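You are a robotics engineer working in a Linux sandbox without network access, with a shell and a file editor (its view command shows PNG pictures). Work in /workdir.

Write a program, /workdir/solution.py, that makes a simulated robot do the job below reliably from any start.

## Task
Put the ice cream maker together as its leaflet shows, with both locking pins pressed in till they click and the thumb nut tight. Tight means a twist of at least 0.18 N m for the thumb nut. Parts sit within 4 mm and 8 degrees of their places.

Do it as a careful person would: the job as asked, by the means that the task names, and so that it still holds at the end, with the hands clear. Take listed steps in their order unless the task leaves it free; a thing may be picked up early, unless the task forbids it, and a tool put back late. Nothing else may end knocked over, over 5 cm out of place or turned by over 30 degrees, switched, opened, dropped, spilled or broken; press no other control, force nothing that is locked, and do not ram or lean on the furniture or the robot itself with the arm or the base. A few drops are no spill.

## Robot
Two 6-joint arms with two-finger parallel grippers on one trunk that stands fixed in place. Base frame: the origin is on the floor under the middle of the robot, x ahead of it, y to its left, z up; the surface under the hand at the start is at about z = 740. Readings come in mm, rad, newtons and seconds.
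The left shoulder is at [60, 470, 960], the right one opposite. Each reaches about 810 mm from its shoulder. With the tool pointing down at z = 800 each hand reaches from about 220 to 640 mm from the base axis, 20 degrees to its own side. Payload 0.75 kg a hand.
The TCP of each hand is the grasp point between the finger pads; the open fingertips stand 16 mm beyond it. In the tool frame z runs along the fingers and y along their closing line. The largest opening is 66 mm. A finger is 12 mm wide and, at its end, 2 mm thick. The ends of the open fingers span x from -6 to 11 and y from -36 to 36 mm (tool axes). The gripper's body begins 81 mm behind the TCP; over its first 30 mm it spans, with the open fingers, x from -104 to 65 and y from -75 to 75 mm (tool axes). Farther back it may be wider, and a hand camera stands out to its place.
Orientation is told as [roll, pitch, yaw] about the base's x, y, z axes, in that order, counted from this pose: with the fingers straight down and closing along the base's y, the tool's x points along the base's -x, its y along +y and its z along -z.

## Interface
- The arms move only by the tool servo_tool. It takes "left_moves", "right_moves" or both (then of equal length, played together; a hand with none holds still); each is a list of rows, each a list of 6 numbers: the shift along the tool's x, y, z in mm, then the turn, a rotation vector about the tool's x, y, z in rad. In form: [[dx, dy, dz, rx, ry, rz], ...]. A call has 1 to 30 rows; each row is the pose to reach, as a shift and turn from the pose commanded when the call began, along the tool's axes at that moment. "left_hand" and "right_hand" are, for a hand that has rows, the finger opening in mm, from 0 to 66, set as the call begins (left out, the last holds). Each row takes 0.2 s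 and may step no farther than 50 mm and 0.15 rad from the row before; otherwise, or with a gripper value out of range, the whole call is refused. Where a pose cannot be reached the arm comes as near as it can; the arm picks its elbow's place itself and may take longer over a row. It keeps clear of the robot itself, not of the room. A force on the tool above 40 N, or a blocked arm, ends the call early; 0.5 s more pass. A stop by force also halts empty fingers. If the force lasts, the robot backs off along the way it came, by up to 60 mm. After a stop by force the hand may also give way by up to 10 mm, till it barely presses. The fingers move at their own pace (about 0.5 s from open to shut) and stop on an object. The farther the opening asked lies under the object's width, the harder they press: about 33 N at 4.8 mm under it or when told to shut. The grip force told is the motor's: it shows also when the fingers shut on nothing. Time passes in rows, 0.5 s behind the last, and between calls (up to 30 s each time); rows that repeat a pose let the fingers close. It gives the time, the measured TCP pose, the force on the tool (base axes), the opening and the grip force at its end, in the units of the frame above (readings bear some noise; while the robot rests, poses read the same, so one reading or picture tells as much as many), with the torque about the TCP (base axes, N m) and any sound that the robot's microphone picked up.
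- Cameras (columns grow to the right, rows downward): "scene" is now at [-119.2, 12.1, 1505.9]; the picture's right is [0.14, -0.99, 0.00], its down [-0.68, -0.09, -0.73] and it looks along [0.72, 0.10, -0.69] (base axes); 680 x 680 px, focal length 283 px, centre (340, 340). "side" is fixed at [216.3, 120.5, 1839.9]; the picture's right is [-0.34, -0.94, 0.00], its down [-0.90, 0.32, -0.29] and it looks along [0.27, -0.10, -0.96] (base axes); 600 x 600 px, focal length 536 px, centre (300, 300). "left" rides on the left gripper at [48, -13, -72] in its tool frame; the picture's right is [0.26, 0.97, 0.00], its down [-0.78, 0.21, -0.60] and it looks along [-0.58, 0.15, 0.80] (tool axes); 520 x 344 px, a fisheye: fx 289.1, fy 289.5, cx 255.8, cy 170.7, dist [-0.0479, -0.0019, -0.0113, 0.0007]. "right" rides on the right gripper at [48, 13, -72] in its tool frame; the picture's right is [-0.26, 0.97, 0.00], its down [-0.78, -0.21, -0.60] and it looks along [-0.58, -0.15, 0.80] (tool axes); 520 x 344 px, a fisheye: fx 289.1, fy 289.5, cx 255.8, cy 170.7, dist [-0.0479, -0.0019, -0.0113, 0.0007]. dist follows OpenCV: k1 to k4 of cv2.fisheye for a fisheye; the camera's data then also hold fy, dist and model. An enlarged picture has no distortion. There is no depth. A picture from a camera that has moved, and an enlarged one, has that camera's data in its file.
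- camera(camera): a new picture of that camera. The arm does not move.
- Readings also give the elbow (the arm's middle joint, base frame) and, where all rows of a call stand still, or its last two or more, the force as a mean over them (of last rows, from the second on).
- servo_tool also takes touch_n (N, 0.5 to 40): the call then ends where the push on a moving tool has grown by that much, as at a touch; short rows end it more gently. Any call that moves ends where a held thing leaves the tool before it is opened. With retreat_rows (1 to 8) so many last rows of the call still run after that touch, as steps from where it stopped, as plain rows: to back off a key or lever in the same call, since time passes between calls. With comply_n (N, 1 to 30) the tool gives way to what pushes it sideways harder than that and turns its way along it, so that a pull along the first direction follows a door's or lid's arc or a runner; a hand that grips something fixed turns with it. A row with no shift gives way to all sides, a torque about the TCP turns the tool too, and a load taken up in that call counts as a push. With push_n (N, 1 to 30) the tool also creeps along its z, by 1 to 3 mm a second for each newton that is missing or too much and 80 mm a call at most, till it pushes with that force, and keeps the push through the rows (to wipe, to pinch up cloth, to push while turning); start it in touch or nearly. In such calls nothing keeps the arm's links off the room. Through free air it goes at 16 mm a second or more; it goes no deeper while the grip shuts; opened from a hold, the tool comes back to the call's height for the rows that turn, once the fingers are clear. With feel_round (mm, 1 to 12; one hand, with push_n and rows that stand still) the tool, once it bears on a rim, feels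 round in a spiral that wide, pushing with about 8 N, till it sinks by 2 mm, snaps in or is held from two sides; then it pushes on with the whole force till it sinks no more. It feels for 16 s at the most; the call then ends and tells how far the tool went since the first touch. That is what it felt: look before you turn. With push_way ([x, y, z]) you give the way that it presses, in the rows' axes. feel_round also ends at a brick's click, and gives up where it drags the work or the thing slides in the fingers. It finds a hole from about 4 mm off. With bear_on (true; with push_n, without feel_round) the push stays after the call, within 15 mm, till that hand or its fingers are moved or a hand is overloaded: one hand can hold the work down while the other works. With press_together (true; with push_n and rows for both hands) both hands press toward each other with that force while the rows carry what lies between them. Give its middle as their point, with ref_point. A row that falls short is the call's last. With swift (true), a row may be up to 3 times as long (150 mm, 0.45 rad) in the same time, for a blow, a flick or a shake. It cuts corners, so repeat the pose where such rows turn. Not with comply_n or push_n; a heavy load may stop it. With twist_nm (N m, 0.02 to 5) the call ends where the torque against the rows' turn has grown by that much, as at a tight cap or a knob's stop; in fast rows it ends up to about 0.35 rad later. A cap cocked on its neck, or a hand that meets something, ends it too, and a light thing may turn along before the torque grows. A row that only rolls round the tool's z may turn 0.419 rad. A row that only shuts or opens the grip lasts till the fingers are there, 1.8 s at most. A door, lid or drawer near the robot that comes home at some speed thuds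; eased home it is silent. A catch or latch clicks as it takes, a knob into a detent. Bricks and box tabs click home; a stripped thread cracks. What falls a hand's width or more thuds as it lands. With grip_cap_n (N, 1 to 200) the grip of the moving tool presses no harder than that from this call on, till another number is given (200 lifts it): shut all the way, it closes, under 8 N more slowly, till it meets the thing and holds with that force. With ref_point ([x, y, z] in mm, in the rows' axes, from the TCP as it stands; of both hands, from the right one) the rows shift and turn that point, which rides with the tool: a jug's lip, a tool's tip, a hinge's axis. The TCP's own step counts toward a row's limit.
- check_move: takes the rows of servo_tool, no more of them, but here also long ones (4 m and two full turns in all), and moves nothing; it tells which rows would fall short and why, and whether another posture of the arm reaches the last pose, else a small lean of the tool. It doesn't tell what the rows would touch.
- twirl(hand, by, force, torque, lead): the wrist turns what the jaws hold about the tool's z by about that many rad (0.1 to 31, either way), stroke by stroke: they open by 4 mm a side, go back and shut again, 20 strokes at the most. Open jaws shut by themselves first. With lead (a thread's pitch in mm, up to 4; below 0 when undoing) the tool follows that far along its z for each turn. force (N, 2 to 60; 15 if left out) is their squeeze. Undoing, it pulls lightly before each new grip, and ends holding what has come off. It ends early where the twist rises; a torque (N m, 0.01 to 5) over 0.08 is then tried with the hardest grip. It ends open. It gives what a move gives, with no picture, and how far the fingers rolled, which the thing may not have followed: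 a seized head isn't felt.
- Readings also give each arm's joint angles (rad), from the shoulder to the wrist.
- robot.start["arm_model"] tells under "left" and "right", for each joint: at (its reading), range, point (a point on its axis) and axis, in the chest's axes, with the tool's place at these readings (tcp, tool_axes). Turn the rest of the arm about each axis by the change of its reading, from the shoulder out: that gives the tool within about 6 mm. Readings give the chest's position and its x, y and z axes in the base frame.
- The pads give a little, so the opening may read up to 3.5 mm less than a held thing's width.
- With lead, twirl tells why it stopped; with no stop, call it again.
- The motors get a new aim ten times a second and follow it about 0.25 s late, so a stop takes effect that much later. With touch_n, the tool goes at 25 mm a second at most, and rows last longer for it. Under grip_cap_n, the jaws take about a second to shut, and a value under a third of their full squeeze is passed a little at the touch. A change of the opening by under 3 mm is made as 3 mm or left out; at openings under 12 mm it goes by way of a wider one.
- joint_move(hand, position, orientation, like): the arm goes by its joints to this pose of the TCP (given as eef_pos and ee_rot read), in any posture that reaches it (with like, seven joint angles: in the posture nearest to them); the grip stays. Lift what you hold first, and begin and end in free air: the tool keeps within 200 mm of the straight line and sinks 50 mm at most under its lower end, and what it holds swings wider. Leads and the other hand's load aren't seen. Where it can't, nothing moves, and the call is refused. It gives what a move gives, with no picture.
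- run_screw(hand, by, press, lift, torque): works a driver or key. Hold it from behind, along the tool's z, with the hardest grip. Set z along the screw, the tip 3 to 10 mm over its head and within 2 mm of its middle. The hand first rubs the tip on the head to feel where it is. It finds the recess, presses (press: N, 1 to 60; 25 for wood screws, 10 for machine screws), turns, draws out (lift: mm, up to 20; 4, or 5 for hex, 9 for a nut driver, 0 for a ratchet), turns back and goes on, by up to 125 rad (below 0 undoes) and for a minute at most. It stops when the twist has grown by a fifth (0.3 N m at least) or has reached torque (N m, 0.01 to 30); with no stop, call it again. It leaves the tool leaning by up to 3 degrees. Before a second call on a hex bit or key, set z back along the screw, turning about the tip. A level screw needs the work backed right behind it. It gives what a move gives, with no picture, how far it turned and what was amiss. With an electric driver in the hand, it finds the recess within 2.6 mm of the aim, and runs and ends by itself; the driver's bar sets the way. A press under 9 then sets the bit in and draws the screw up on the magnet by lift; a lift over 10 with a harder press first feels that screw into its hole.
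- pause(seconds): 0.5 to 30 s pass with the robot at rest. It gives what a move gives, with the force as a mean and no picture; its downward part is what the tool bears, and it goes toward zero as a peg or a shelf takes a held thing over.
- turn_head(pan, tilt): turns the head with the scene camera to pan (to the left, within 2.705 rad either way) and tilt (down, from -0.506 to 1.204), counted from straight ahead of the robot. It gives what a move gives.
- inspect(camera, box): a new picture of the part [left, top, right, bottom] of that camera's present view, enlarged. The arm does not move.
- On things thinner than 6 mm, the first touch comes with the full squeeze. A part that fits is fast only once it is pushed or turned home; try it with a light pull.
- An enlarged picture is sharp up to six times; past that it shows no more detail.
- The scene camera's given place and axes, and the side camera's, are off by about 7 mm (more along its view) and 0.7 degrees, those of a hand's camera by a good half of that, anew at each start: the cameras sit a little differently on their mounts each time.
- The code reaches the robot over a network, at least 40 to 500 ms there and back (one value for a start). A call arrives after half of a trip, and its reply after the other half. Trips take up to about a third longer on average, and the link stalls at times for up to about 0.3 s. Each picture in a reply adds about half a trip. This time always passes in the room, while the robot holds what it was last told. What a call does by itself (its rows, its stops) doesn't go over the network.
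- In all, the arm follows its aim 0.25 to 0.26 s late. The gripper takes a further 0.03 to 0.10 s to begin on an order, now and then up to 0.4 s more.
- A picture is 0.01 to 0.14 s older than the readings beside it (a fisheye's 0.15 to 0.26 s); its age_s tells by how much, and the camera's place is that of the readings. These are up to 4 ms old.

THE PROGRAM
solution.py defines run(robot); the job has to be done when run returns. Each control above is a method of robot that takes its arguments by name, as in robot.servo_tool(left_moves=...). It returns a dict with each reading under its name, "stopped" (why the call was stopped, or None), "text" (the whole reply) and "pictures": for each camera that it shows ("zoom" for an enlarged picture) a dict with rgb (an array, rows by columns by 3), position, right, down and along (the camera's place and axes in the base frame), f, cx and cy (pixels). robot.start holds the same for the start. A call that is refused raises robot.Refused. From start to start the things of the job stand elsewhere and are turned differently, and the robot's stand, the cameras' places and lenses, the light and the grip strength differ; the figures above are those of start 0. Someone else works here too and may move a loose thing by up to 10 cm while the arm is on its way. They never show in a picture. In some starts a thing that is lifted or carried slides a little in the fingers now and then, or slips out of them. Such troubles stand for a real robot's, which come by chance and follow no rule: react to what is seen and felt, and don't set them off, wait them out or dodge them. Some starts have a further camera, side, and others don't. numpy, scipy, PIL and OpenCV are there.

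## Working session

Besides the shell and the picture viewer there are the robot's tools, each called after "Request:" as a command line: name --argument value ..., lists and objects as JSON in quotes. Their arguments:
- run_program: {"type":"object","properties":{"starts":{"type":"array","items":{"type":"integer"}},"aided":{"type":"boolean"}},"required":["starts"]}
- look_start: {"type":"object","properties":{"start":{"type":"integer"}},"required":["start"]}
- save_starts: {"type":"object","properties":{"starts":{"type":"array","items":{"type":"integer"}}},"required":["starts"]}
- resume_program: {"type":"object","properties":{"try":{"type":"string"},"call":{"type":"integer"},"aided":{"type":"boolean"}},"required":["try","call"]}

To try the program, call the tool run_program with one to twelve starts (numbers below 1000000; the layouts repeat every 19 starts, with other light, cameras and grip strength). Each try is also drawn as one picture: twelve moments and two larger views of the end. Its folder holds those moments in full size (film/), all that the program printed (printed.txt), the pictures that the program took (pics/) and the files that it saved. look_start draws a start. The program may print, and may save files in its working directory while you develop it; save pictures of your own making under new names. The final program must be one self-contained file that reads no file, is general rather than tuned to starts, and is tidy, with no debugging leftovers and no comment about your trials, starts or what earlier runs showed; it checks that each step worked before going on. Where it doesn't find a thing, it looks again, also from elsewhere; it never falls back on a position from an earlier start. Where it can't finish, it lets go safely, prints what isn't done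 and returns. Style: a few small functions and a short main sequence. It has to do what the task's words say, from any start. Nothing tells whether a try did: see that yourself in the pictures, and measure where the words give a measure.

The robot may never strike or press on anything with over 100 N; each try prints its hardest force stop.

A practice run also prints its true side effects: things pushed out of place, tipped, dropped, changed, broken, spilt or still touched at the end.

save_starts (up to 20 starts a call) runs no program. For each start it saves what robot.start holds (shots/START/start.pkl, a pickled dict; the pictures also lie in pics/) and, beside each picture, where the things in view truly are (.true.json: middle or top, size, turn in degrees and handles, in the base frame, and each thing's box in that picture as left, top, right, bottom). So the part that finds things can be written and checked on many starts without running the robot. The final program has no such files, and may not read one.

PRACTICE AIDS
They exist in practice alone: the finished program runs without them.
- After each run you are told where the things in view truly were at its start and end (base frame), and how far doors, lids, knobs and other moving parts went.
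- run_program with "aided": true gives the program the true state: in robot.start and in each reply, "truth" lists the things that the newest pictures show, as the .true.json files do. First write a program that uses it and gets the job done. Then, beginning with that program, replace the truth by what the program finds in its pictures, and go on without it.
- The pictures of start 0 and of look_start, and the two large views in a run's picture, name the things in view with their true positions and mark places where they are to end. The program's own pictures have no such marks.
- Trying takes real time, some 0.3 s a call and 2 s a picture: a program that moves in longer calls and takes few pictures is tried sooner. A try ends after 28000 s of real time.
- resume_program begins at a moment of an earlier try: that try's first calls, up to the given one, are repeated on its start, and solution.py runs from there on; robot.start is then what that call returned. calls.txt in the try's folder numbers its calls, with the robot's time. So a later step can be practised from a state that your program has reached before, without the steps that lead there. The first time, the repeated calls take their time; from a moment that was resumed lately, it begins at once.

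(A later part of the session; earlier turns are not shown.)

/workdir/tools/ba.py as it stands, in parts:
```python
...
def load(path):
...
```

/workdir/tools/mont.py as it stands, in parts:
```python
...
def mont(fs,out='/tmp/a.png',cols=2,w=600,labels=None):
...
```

```bash
cd /workdir && cat tools/models.py tools/kin.py tools/mont.py && cat exp3.py 2>/dev/null || cat tools/exp3.py
```

```text
from eng import *
D=dict(tub_h=116,tub_r=88.5,tub_ri=81,pk_r=57,pk_l=25,pk_w=12,pk_t=3,pk_h=68,ring_r=38,ring_t=3,ring_h=22,
 br_x0=88,br_x1=113,br_w=17,br_t=4,br_h=146,br_top=156,br_z0=105,hole_x=100,hole_r=4.5,hoop_r=90,h1a=20,h1b=28,h2a=80,h2b=88,
 pack_l=23,pack_w=10,pack_h=125,pack_r=3,can_r=36,can_ri=34,can_h=115,
 lid_r=38,lid_z0=6,lid_z1=10,hub_r=14,hub_h=22,lid_ri=6.5,
 bar_l=112,bar_w=15,bar_h=12,boss_r=17.5,boss_h=18,boss_ri=6.5,bhole_x=100,bhole_r=4.5,
 cr_x0=-10,cr_x1=70,cr_w=10,cr_h=10,sq=4.5,han_x=59,han_r=11,han_h=58,han_tr=7.5,han_z=52,
 head_r=10.5,head_z0=26,head_z1=39,head_tr=7,pin_h=42,pin_r=4,nut_r=13.3,nut_z0=5,nut_h=17,nut_ri=3,
 da_w=32,da_t=2,da_b=6,da_h=100,da_z0=0,sh_r=6,sh_h=150,sq_h=160,sq_w=4,st_r=3,st_h=171,
 rack_x=85,rack_l=24.5,rack_w=11.5,rack_t=3,rack_h=31,so_x=-5,so_y=70,so_y2=0,so_r=10,so_ri=4.5,so_h=26,rail_x=-85,rail_y=70,rail_l=25,rail_w=4,rail_h=16,
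 cup_x=65,cup_y=60,cup_r=40,cup_ri=35,cup_h=26,tr_o=130,tr_i=125.5,tr_h=14,b0=8,m1a=27,m1b=39,m2a=55,m2b=67,mw=22,ta=87.5,tb=96.5,tw=32,b1=8,bw=32)
def pocket(T,w,l,t,z0,h):
    return [Box([-w-t,-l-t,z0],[-w,l+t,h],T,use="none"),Box([w,-l-t,z0],[w+t,l+t,h],T,use="none"),Box([-w,l,z0],[w,l+t,h],T,use="none"),Box([-w,-l,z0],[w,-l-t,h],T,use="none"),
      Box([-w-t,-l-t,h-.01],[w+t,l+t,h],T,use="top"),Box([-w,-l,h-.01],[w,l,h],T,use="top")]
_h=Box.hides
Box.hides=lambda s,c,D_: _h(s,c,D_) if (s.hi-s.lo).min()>.1 else np.zeros(len(D_),bool)
def build(name,d):
    g=type("G",(),d)
    if name=="ice cream tub":
        S=[Tube(g.tub_r,0,g.tub_h,g.tub_ri,use="ti"),Tube(g.ring_r+g.ring_t,8,g.ring_h,g.ring_r,use="ti"),Tube(g.hoop_r,g.h1a,g.h1b,85,use="tb"),Tube(g.hoop_r,g.h2a,g.h2b,85,use="tb")]
        for k in range(4): S+=pocket(frame(R=rz(np.pi/4+k*np.pi/2))@frame([g.pk_r,0,0]),g.pk_w,g.pk_l,g.pk_t,8,g.pk_h)
        for k in range(2):
            T=frame(R=rz(k*np.pi));w=g.br_w+g.br_t
            S+=[Box([g.br_x0,-w,g.br_z0],[g.br_x1,w,g.br_h],T),Tube(g.hole_r,g.br_h-.01,g.br_h,T=T@frame([g.hole_x,0,0]),use="t")]
            S+=[Box([g.br_x0,s*g.br_w,g.br_h],[g.br_x1,s*w,g.br_top],T,use="up") for s in(-1,1)]
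        return S
    if name=="ice pack": return [Box([-g.pack_l,-g.pack_w,0],[g.pack_l,g.pack_w,g.pack_h],r=g.pack_r)]
    if name=="cream can": return [Tube(g.can_r,0,g.can_h,g.can_ri)]
    if name=="cream can lid": return [Tube(g.lid_r,g.lid_z0,g.lid_z1,use="tb"),Tube(g.hub_r,g.lid_z1,g.hub_h,g.lid_ri)]
    if name=="cross bar": return [Box([-g.bar_l,-g.bar_w,0],[g.bar_l,g.bar_w,g.bar_h]),Tube(g.boss_r,g.bar_h,g.boss_h,g.boss_ri)]+[Tube(g.bhole_r,g.bar_h-.01,g.bar_h,T=frame([s*g.bhole_x,0,0]),use="t") for s in(-1,1)]
    if name=="hand crank":
        T=frame([g.han_x,0,0])
        return [Box([g.cr_x0,-g.cr_w,0],[g.cr_x1,g.cr_w,g.cr_h]),Box([-g.sq,-g.sq,g.cr_h-.01],[g.sq,g.sq,g.cr_h],use="top"),Tube(g.han_r,g.cr_h+5,g.han_z,T=T,use="s"),Tube(g.han_tr,g.han_z,g.han_h,T=T,use="t")]
    if name=="locking pin": return [Tube(g.pin_r,0,g.head_z0,use="bs"),Tube(g.head_r,g.head_z0,g.head_z1,use="bs"),Tube(g.head_tr,g.head_z1,g.pin_h,use="t")]
    if name=="thumb nut": return [Tube(g.nut_r,g.nut_z0,g.nut_h,g.nut_ri)]
    if name=="dasher":
        S=[Tube(g.sh_r,g.da_h,g.sh_h,use="ts"),Box([-g.sq_w,-g.sq_w,g.sh_h],[g.sq_w,g.sq_w,g.sq_h],use="up"),Tube(g.st_r,g.sq_h,g.st_h,use="ts")]
        S+=[Box([-g.da_w,-g.da_t,g.da_h-g.da_b],[g.da_w,g.da_t,g.da_h])]+[Box([s*g.da_w,-g.da_t,0],[s*(g.da_w-g.da_b),g.da_t,g.da_h]) for s in(-1,1)]
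        S+=[Box([-g.da_w,-g.da_t,0],[g.da_w,g.da_t,g.b0]),Box([-g.da_t,-g.bw,0],[g.da_t,g.bw,g.b1]),Box([-g.da_t,-g.mw,g.m1a],[g.da_t,g.mw,g.m1b]),Box([-g.da_t,-g.mw,g.m2a],[g.da_t,g.mw,g.m2b]),Box([-g.da_t,-g.tw,g.ta],[g.da_t,g.tw,g.tb]),Tube(g.sh_r,0,g.da_h,use="s")]
        return S
    if name=="ice pack tray":
        S=pocket(np.eye(4),g.tr_i,g.tr_i,g.tr_o-g.tr_i,0,g.tr_h)
        for y in(-90,-30,30,90): S+=pocket(frame([g.rack_x,y,0]),g.rack_l,g.rack_w,g.rack_t,6,g.rack_h)
        S+=[Tube(g.so_r,6,g.so_h,g.so_ri,T=frame([g.so_x,y,0])) for y in(g.so_y,g.so_y2)]
        S+=[Box([g.rail_x-g.rail_l,s*g.rail_y-g.rail_w,6],[g.rail_x+g.rail_l,s*g.rail_y+g.rail_w,g.rail_h]) for s in(-1,1)]
        return S
    if name=="cream can tray": return pocket(np.eye(4),g.tr_i,g.tr_i,g.tr_o-g.tr_i,0,g.tr_h)+[Tube(g.cup_r,6,g.cup_h,g.cup_ri,T=frame([g.cup_x,-g.cup_y,0]))]
def truth_pose(t):
    n=t["name"];c=np.array(t["centre"]);y=np.radians(t["yaw"]);z0=t["foot_top_z"][0]
    if "tray" in n: return frame([c[0],c[1],740],rz(y+np.pi/2))
    if n=="hand crank": return frame([c[0],c[1],z0],rz(y))@frame([-30,0,0])
    if n=="locking pin" and t["tilt"]>45: return frame(c,rz(y-np.pi/2)@ry(np.radians(t["tilt"])))@frame([0,0,-21])
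    return frame(c,rz(y))@frame([0,0,-t["size"][2]/2])
from eng import *
import base
from base import fk,ik,shoulder,L1,L2,L3,BEND,SIDE
def chain(h,q):
    A=rz(q[0]);s=shoulder(h);e=s+A@ry(q[1]+BEND)[:,2]*L1;F=A@ry(q[1]+q[2]);w=e+F[:,2]*L2
    G=F@rz(q[3]);R=G@ry(q[4])@rz(q[5])
    return np.array([s,s,e,w,w,w]),np.array([[0,0,1],A[:,1],A[:,1],F[:,2],G[:,1],R[:,2]]),frame(w+R[:,2]*L3,R)
def torques(h,q):
    P,A,T=chain(h,q);s,e,w=P[1],P[2],P[3]
    masses=[(1,.8,s+(e-s)*.7),(2,.32,e+(w-e)*.35),(3,.41,e+(w-e)*.85),(4,.11,w+T[:3,2]*45),(5,.6,at(T,[-10,0,-100]))]
    return np.array([sum(A[j]@np.cross((c-P[j])/1000,[0,0,-9.81*m]) for k,m,c in masses if k>=j) for j in range(6)])
def mount(h):
    c,C=base.cam_of(h,np.zeros(3),np.eye(3));return frame([48.2,13.15*SIDE[h],-72.6],C)
def ik_any(h,T):
    lo,hi=base.LO.copy(),base.HI.copy();base.LO-=9;base.HI+=9;q=ik(h,T[:3,3],T[:3,:3]);base.LO[:]=lo;base.HI[:]=hi;return q
def delta(A,B):
    return np.r_[B[:3,3]-A[:3,3],Rot.from_matrix(B[:3,:3]@A[:3,:3].T).as_rotvec()]
import sys
from PIL import Image, ImageDraw
def mont(fs,out='/tmp/a.png',cols=2,w=600,labels=None):
    ims=[Image.open(f).convert('RGB') if isinstance(f,str) else (f if isinstance(f,Image.Image) else Image.fromarray(f)) for f in fs]
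    ims=[im.resize((w,int(im.height*w/im.width)),Image.LANCZOS) for im in ims]
    rows=(len(ims)+cols-1)//cols
    hs=[max(im.height for im in ims[r*cols:(r+1)*cols]) for r in range(rows)]
    W=Image.new('RGB',(w*cols,sum(hs)))
    for i,im in enumerate(ims):
        if labels: ImageDraw.Draw(im).text((3,3),str(labels[i]),fill=(255,255,0),stroke_width=1,stroke_fill=(0,0,0))
        W.paste(im,((i%cols)*w,sum(hs[:i//cols])))
    W.save(out)
if __name__=='__main__':
    cols=int(sys.argv[1]);w=int(sys.argv[2]);fs=sys.argv[3:]
    mont(fs,cols=cols,w=w,labels=[f[-22:] for f in fs])
def view_pose(h,pt,yaw,lean,dist):
    for dl in range(0,60,5):
        R=ori(yaw,lean);out=np.array(pt,float)-shoulder(h);az=np.arctan2(out[1],out[0])
        R=rz(az)@ry(-np.radians(dl))@rz(-az)@R
        c,C=cam_of(h,np.zeros(3),R);d=C@np.array([0,-.3,1]);d/=np.linalg.norm(d)
        p=np.array(pt)-d*dist-c;p[2]=max(p[2],985)
        q=ik(h,p,R)
        if q is not None and q[2]>0.6: return p,R
def jm(a,p,R):
    r=a.r.joint_move(hand=a.h,position=[float(x) for x in p],orientation=[float(x) for x in Rot.from_matrix(R@R0).as_euler("xyz")])
    a.p,a.R,a.last=np.array(p,float),R,r
def scene_box(P,pts):
    X=(np.array(pts)-P["position"])@np.array([P["right"],P["down"],P["along"]]).T;u=X[:,:2]/X[:,2:]*P["f"]+340
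    return [int(x) for x in np.r_[u.min(0),u.max(0)]]
def run(robot):
    A={h:Arm(robot,h) for h in SIDE};T={t["name"]:t["centre"] for t in robot.start["truth"]}
    for h in SIDE: jm(A[h],[300,-560*SIDE[h],1080],ori(0))
    P=robot.start["pictures"]["scene"];y0=T["ice cream tub"][1]
    for ya,yb in((-170,200),(y0+90,y0+470),(y0-90,y0-450)):
        shot(robot,"scene",scene_box(P,[[x,y,z] for x,z in((250,740),(670,740),(670,900)) for y in(ya,yb)]),"scene",A["left"])
    for h in SIDE:
        s=-SIDE[h];a=A[h]
        for pt,yaw,lean,dist in(([450,y0+290*s,760],60*s,-10,370),([450,y0+290*s,760],-80*s,-10,370),(T["ice cream tub"],-45*s,-10,300)):
            jm(a,*view_pose(h,pt,yaw,lean,dist));a.go(a.p,a.R,quiet=True)
            shot(robot,h,[100,0,420,240],"wide",a)
        jm(a,[300,-560*SIDE[h],1080],ori(0))
    save(robot)
```

View /workdir/start0/pics/000_scene.png

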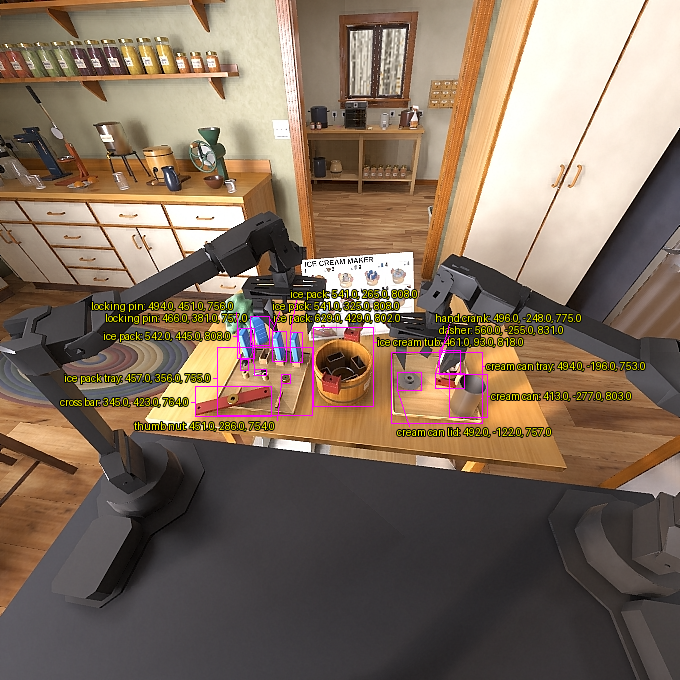

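```bash
cd /workdir && cat > t11.py <<'E'
import sys,pickle; sys.path.insert(0,'tools')
from mont import mont
for s,out in ((20,'/tmp/a.png'),(34,'/tmp/b.png')):
    st,L=pickle.load(open(f'runs/006_start{s}/log.pkl','rb'))
    z=[e for e in L if e[0]=='zoom']
    mont([e[3]['pictures']['zoom']['rgb'] for e in z],out=out,cols=3,w=520,labels=[e[1]+str(round(e[3]['pictures']['zoom']['f'])) for e in z])
print(z[0][3].keys(), z[0][3]['pictures']['zoom'].keys())
print(st.keys())
print(st['truth'][0])
E
python3 t11.py; cat tools/ba.py
```

```text
dict_keys(['stopped', 'text', '5.11 times; it has an f, cx and cy of its own', 'truth', 'pictures']) dict_keys(['position', 'right', 'down', 'along', 'f', 'cx', 'cy', 'age_s', 'rgb'])
dict_keys(['stopped', 'text', 'clock', 'left_eef_pos', 'left_ee_rot', 'left_ft_force', 'left_ft_torque', 'left_gripper_width', 'left_grip_force', 'left_joint angles', 'left_elbow', 'right_eef_pos', 'right_ee_rot', 'right_ft_force', 'right_ft_torque', 'right_gripper_width', 'right_grip_force', 'right_joint angles', 'right_elbow', 'chest position', 'chest axes', 'head pan, tilt', 'truth', 'pictures', 'arm_model'])
{'name': 'ice cream tub', 'centre': [476.0, 23.0, 818.0], 'size': [226.0, 180.0, 156.0], 'yaw': -87.0, 'tilt': 0, 'foot_top_z': [740.0, 896.0]}
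import sys,json,pickle
from models import *
import base
from mont import mont
from PIL import Image
def load(path):
    st,L=pickle.load(open(path,'rb'));Z=[e for e in L if e[0]=='zoom'];V=[];M={}
    for h in('left','right'):
        w=[e[3]['pictures']['zoom'] for e in Z if e[1]==h and e[2].startswith('wide')]
        a=np.array([p['rgb'] for p in w]).astype(int);m=((a.max(3)-a.min(3)<25)&(a.max(3)<130)).mean(0)>.75
        M[h]=(cv2.dilate(m.astype(np.uint8),np.ones((7,7))),w[0])
    g=-1
    for i,e in enumerate(Z):
        p=e[3]['pictures']['zoom'];mask=None
        if e[1]!='scene':
            m,w=M[e[1]];k=p['f']/w['f']
            mask=cv2.warpAffine(m,np.array([[k,0,p['cx']-k*w['cx']],[0,k,p['cy']-k*w['cy']]]),(520,520),flags=cv2.INTER_NEAREST)>0
        v=View(p,mask);v.cam=e[1];v.tag=e[2];v.r=e[4];v.i=i
        if i==0 or e[2].startswith('wide'): g+=1
        v.g=g;V.append(v)
    return st,V
def samples(v,names,poses,d,step,W=None):
    W=W or [(build(n,d),T) for n,T in zip(names,poses)];out=[];c=v.T[:3,3]
    for k,(S,T) in enumerate(W):
        dist=np.linalg.norm(T[:3,3]+[0,0,40]-c);st=max(.8,step*dist/v.f)
        P,Tg,K,_=outline(S,at(inv(T),c),st);Pw=at(T,P);K&=v.inside(v.px(Pw))&(at(inv(v.T),Pw)[:,2]>20)
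        idx=np.where(K)[0]
        if len(idx)<3: continue
        idx=idx[~hidden(W,c,Pw[idx])]
        if len(idx): out.append((k,st,idx,Pw[idx],Tg[idx]@T[:3,:3].T))
    return out
def search(v,names,poses,R=60,rolls=(-6,-4,-2,0,2,4,6)):
    O=v.oriented(2.5);n=O.shape[1];O=np.pad(O,((0,0),(R,R),(R,R)));T0=v.T.copy();best=(-1e9,)
    S=samples(v,names,poses,D,8);P=np.vstack([s[3] for s in S]);Tg=np.vstack([s[4] for s in S]);st=np.arange(-R,R+1,3)
    for ro in rolls:
        for a in st:
          for b in st:
            T=T0@twist(np.array([0,0,0,a/v.f,b/v.f,np.radians(ro)]));u=v.px(P,T)
            if b==st[0]:
                t=v.px(P+.1*Tg,T)-u;bb=np.round(np.arctan2(t[:,0],-t[:,1])/np.pi*12).astype(int)%12
            u=np.clip(u+R,0,n+2*R-1).astype(int);sc=O[bb,u[:,1],u[:,0]].sum()
            if sc>best[0]: best=(sc,T)
    return best[1],best[0]/len(P)
def jac(v,P,n):
    X=at(inv(v.T),P);g=np.c_[n,-(n*X[:,:2]).sum(1)/X[:,2]]*v.f/X[:,2:];return g@v.T[:3,:3].T
def adjust(sets,names,poses,d,reach,free_dims=(),free_obj=True,priors=None):
    V=[v for s in sets for v in s];gid={}
    for si,s in enumerate(sets):
        for v in s: v.k=gid.setdefault((si,v.g),len(gid))
    nc,no,nd=6*len(gid),6*len(poses),len(free_dims);N=nc+no+nd;H=np.zeros((N,N));b=np.zeros(N)
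    W=[(build(n,d),T) for n,T in zip(names,poses)];dep={}
    for j,key in enumerate(free_dims):
        d2=dict(d);d2[key]+=1e-4
        for k,n in enumerate(names):
            S=build(n,d2);a,c=outline(S,np.array([300,200,400.]),3)[0],outline(W[k][0],np.array([300,200,400.]),3)[0]
            if a.shape==c.shape and abs(a-c).max()>1e-6: dep.setdefault(k,[]).append((j,S))
    tot=[]
    for v in V:
        res=[]
        for k,st,idx,P,Tg in samples(v,names,poses,d,7,W):
            u,n=v.normals(P,Tg);r,w=v.match(u,n,reach);w=w/(1+(r/(.5*reach))**2)**2;G=jac(v,P,n)
            cols=list(range(6*v.k,6*v.k+6))+list(range(nc+6*k,nc+6*k+6))
            J=[-G,-np.cross(P-v.T[:3,3],G),G,np.cross(P-poses[k][:3,3],G)]
            for j,S in dep.get(k,[]):
                Q=outline(S,at(inv(poses[k]),v.T[:3,3]),st)[0]
                if idx.max()<len(Q):
                    dj=((at(poses[k],Q[idx])-P)*G).sum(1)/1e-4
                    if abs(dj).max()<50: J.append(dj[:,None]);cols.append(nc+no+j)
            J=np.hstack(J);H[np.ix_(cols,cols)]+=J.T@(J*w[:,None]);b[cols]+=J.T@(w*r);res.append((abs(r)<1)*(w>.3))
        v.q=np.concatenate(res).mean() if res else 0;tot.append(v.q)
    dg=np.r_[np.tile([.05]*3+[1e3]*3,len(gid)),np.tile([.3]*3+[1e3]*3 if free_obj else [1e9]*6,len(poses)),[3]*nd]
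    H+=np.diag(dg)
    if priors:
        for k,(T,w) in enumerate(priors):
            e=np.r_[T[:3,3]-poses[k][:3,3],Rot.from_matrix(T[:3,:3]@poses[k][:3,:3].T).as_rotvec()];i=np.arange(nc+6*k,nc+6*k+6);H[i,i]+=w;b[i]+=w*e
    x=np.linalg.solve(H,b);piv={}
    for v in V:
        e=x[6*v.k:6*v.k+6];v.T=frame(v.T[:3,3]+e[:3],Rot.from_rotvec(e[3:]).as_matrix()@v.T[:3,:3])
    for k in range(len(poses)):
        e=x[nc+6*k:nc+6*k+6];poses[k]=frame(poses[k][:3,3]+e[:3],Rot.from_rotvec(e[3:]).as_matrix()@poses[k][:3,:3])
    for j,key in enumerate(free_dims): d[key]+=x[nc+no+j]
    return np.mean(tot)
def overlay(v,names,poses,d,scale=1.5,step=5):
    S=samples(v,names,poses,d,step);return draw(v,v.px(np.vstack([s[3] for s in S])),scale)
```

View /tmp/a.png

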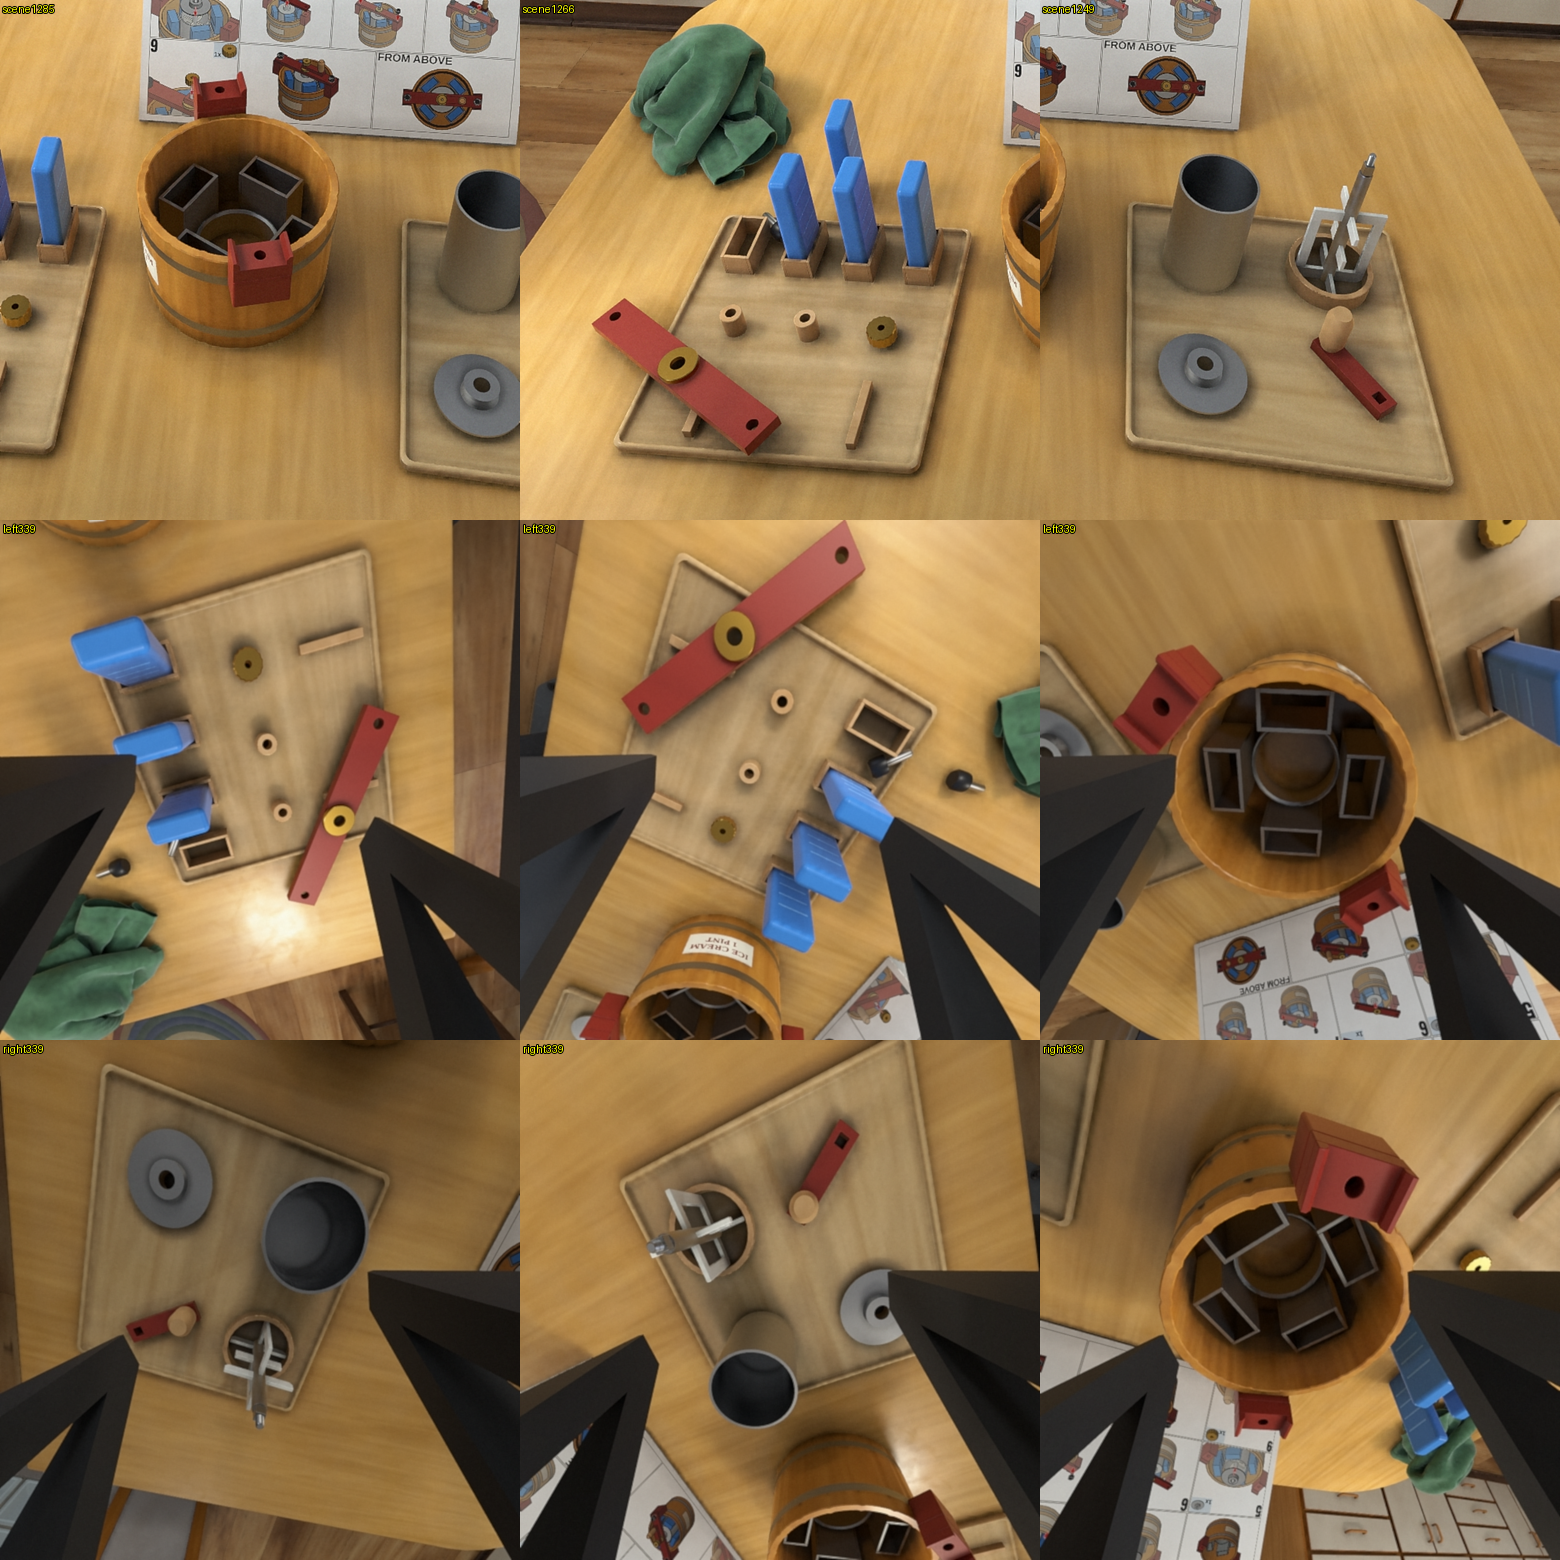

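View /tmp/b.png

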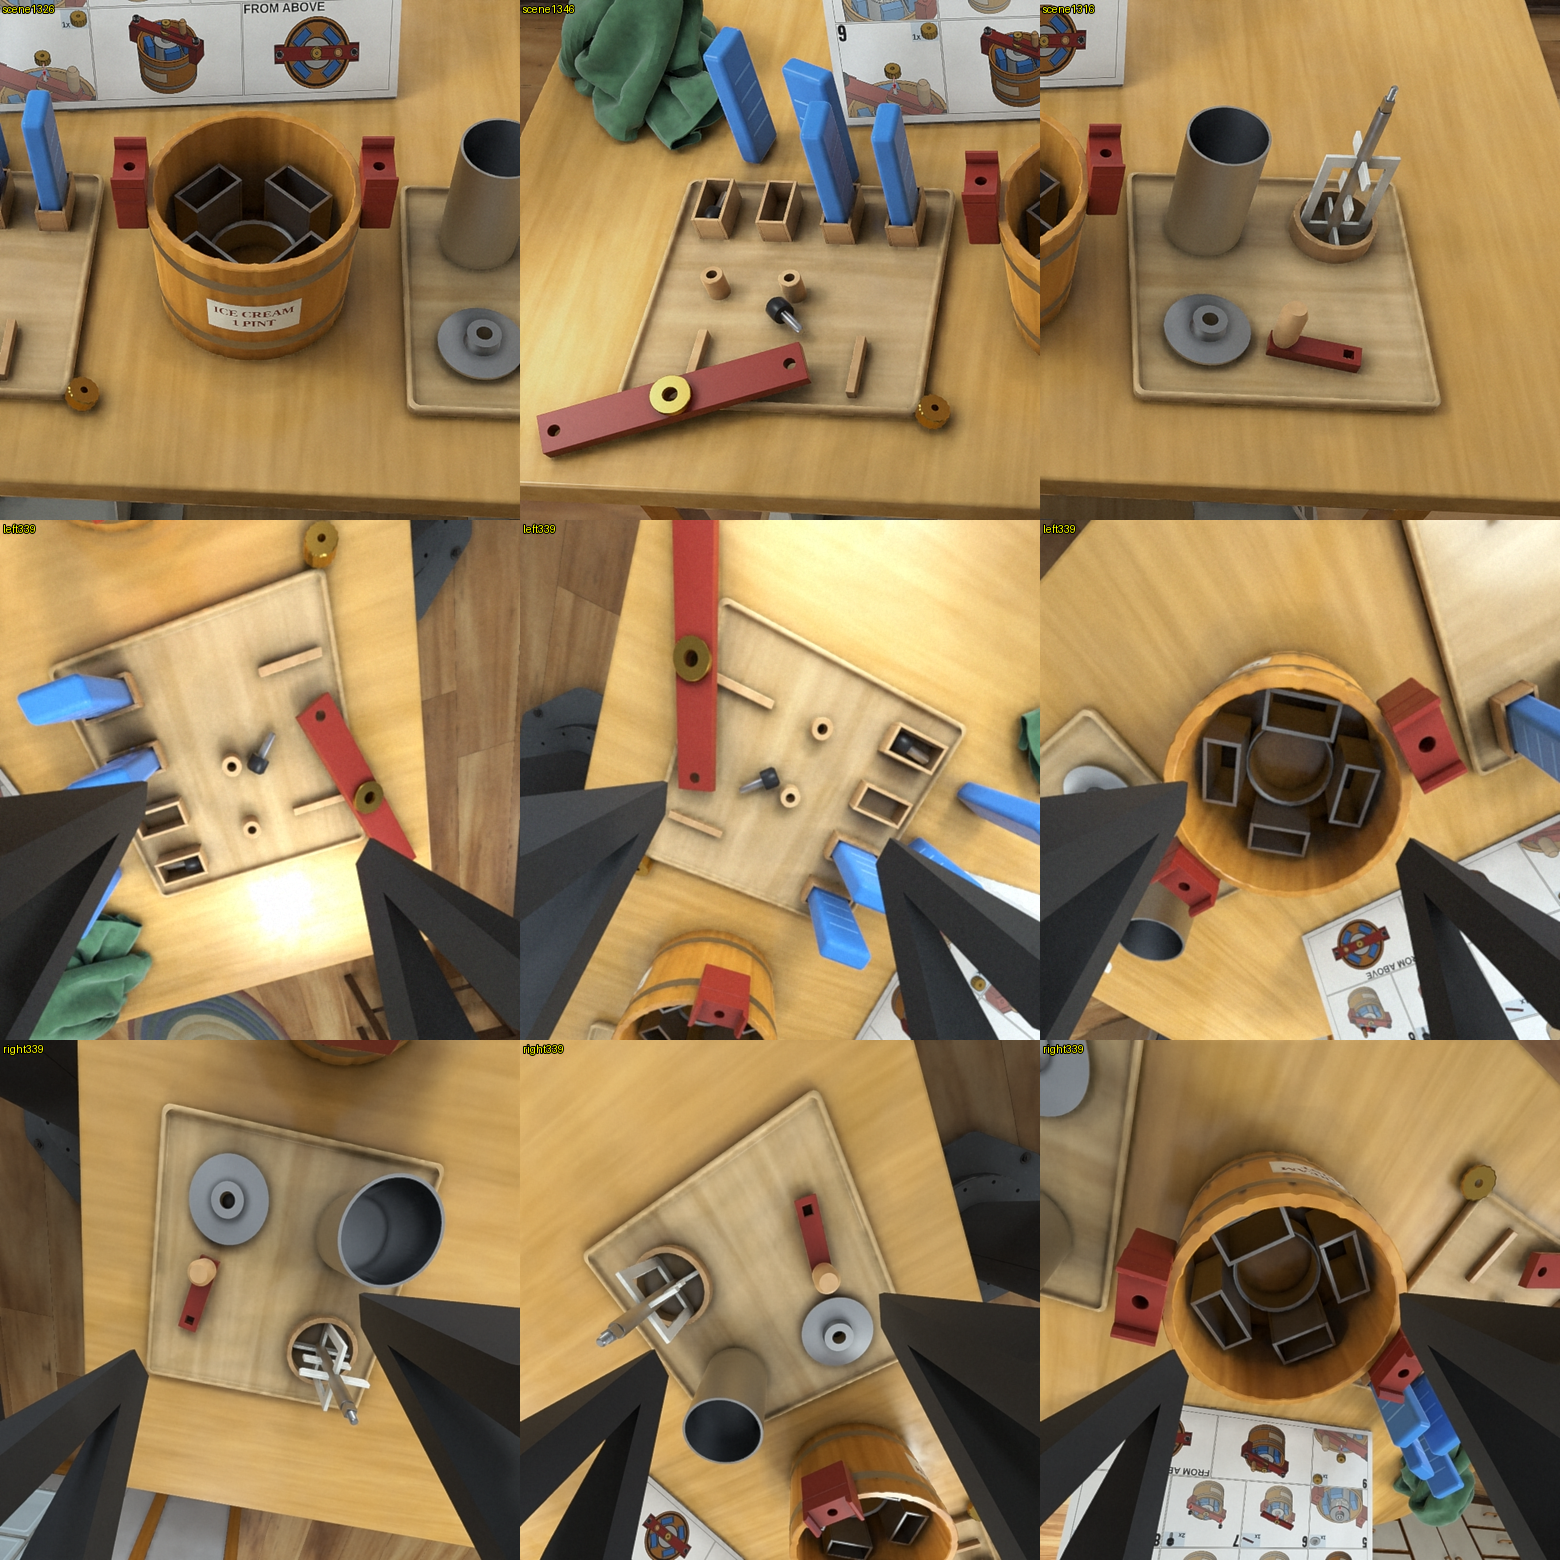

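```bash
cd /workdir && cat > t12.py <<'E'
import sys,pickle; sys.path.insert(0,'tools')
import numpy as np, cv2
from mont import mont
ims=[]
for s in (22,23,27,28,29,30,32,33,35,36):
    st,L=pickle.load(open(f'runs/006_start{s}/log.pkl','rb'))
    z=[e for e in L if e[0]=='zoom']
    ims+= [z[1][3]['pictures']['zoom']['rgb'],z[4][3]['pictures']['zoom']['rgb']]
    P=st['pictures']['scene']; print(s,np.round(P['position']),st['head pan, tilt'],P['f'],st['chest position'],np.round(st['chest axes'],4).tolist()[0])
mont(ims,cols=5,w=380)
print({k:v for k,v in st['pictures']['left'].items() if k!='rgb'})
print({k:v for k,v in z[4][3]['pictures']['zoom'].items() if k!='rgb'})
E
python3 t12.py
```

```text
22 [-128.   12. 1493.] [0.15, 0.909] 275.5 [0.1, 0.2, 959.9] [1.0, 0.0, 0.0]
23 [-121.   10. 1502.] [0.11, 0.794] 298.7 [-0.0, -0.0, 960.0] [1.0, -0.0004, 0.0]
27 [-118.  -11. 1508.] [-0.124, 0.737] 335.5 [-0.0, -0.2, 959.9] [1.0, 0.0, 0.0]
28 [-1.170e+02 -1.000e+00  1.508e+03] [-0.007, 0.73] 266.3 [-0.1, -0.1, 960.0] [1.0, 0.0, 0.0]
29 [-116.    7. 1511.] [0.073, 0.696] 259.7 [-0.0, -0.1, 960.1] [1.0, -0.0004, 0.0]
30 [-133.    7. 1486.] [0.093, 0.997] 309.7 [-0.1, 0.0, 959.9] [1.0, 0.0, 0.0]
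32 [-125.    7. 1496.] [0.089, 0.873] 309.3 [0.0, 0.0, 960.2] [1.0, -0.0004, 0.0]
33 [-135.   -8. 1484.] [-0.117, 1.026] 288.7 [-0.0, -0.1, 959.9] [1.0, -0.0004, 0.0]
35 [-1.260e+02  1.000e+00  1.494e+03] [0.007, 0.892] 321.6 [-0.2, -0.1, 960.2] [1.0, -0.0004, 0.0]
36 [-132.    6. 1488.] [0.082, 0.977] 345.5 [-0.1, -0.1, 960.1] [1.0, -0.0004, 0.0]
{'position': array([ 290.8,   88.7, 1071.9]), 'right': array([-0.2536,  0.9672,  0.012 ]), 'down': array([0.7807, 0.1973, 0.5931]), 'along': array([ 0.5712,  0.1597, -0.8051]), 'f': 289.1, 'cx': 255.8, 'cy': 170.7, 'fy': 289.5, 'dist': array([-0.0479, -0.0019, -0.0113,  0.0007]), 'model': 'fisheye', 'age_s': 0.237}
{'position': array([ 414.1,  362.2, 1110.3]), 'right': array([0.9082, 0.4179, 0.0218]), 'down': array([ 0.3684, -0.8234,  0.4316]), 'along': array([ 0.1983, -0.384 , -0.9018]), 'f': 339.4, 'cx': 250.2, 'cy': 351.8, 'age_s': 0.236}
```

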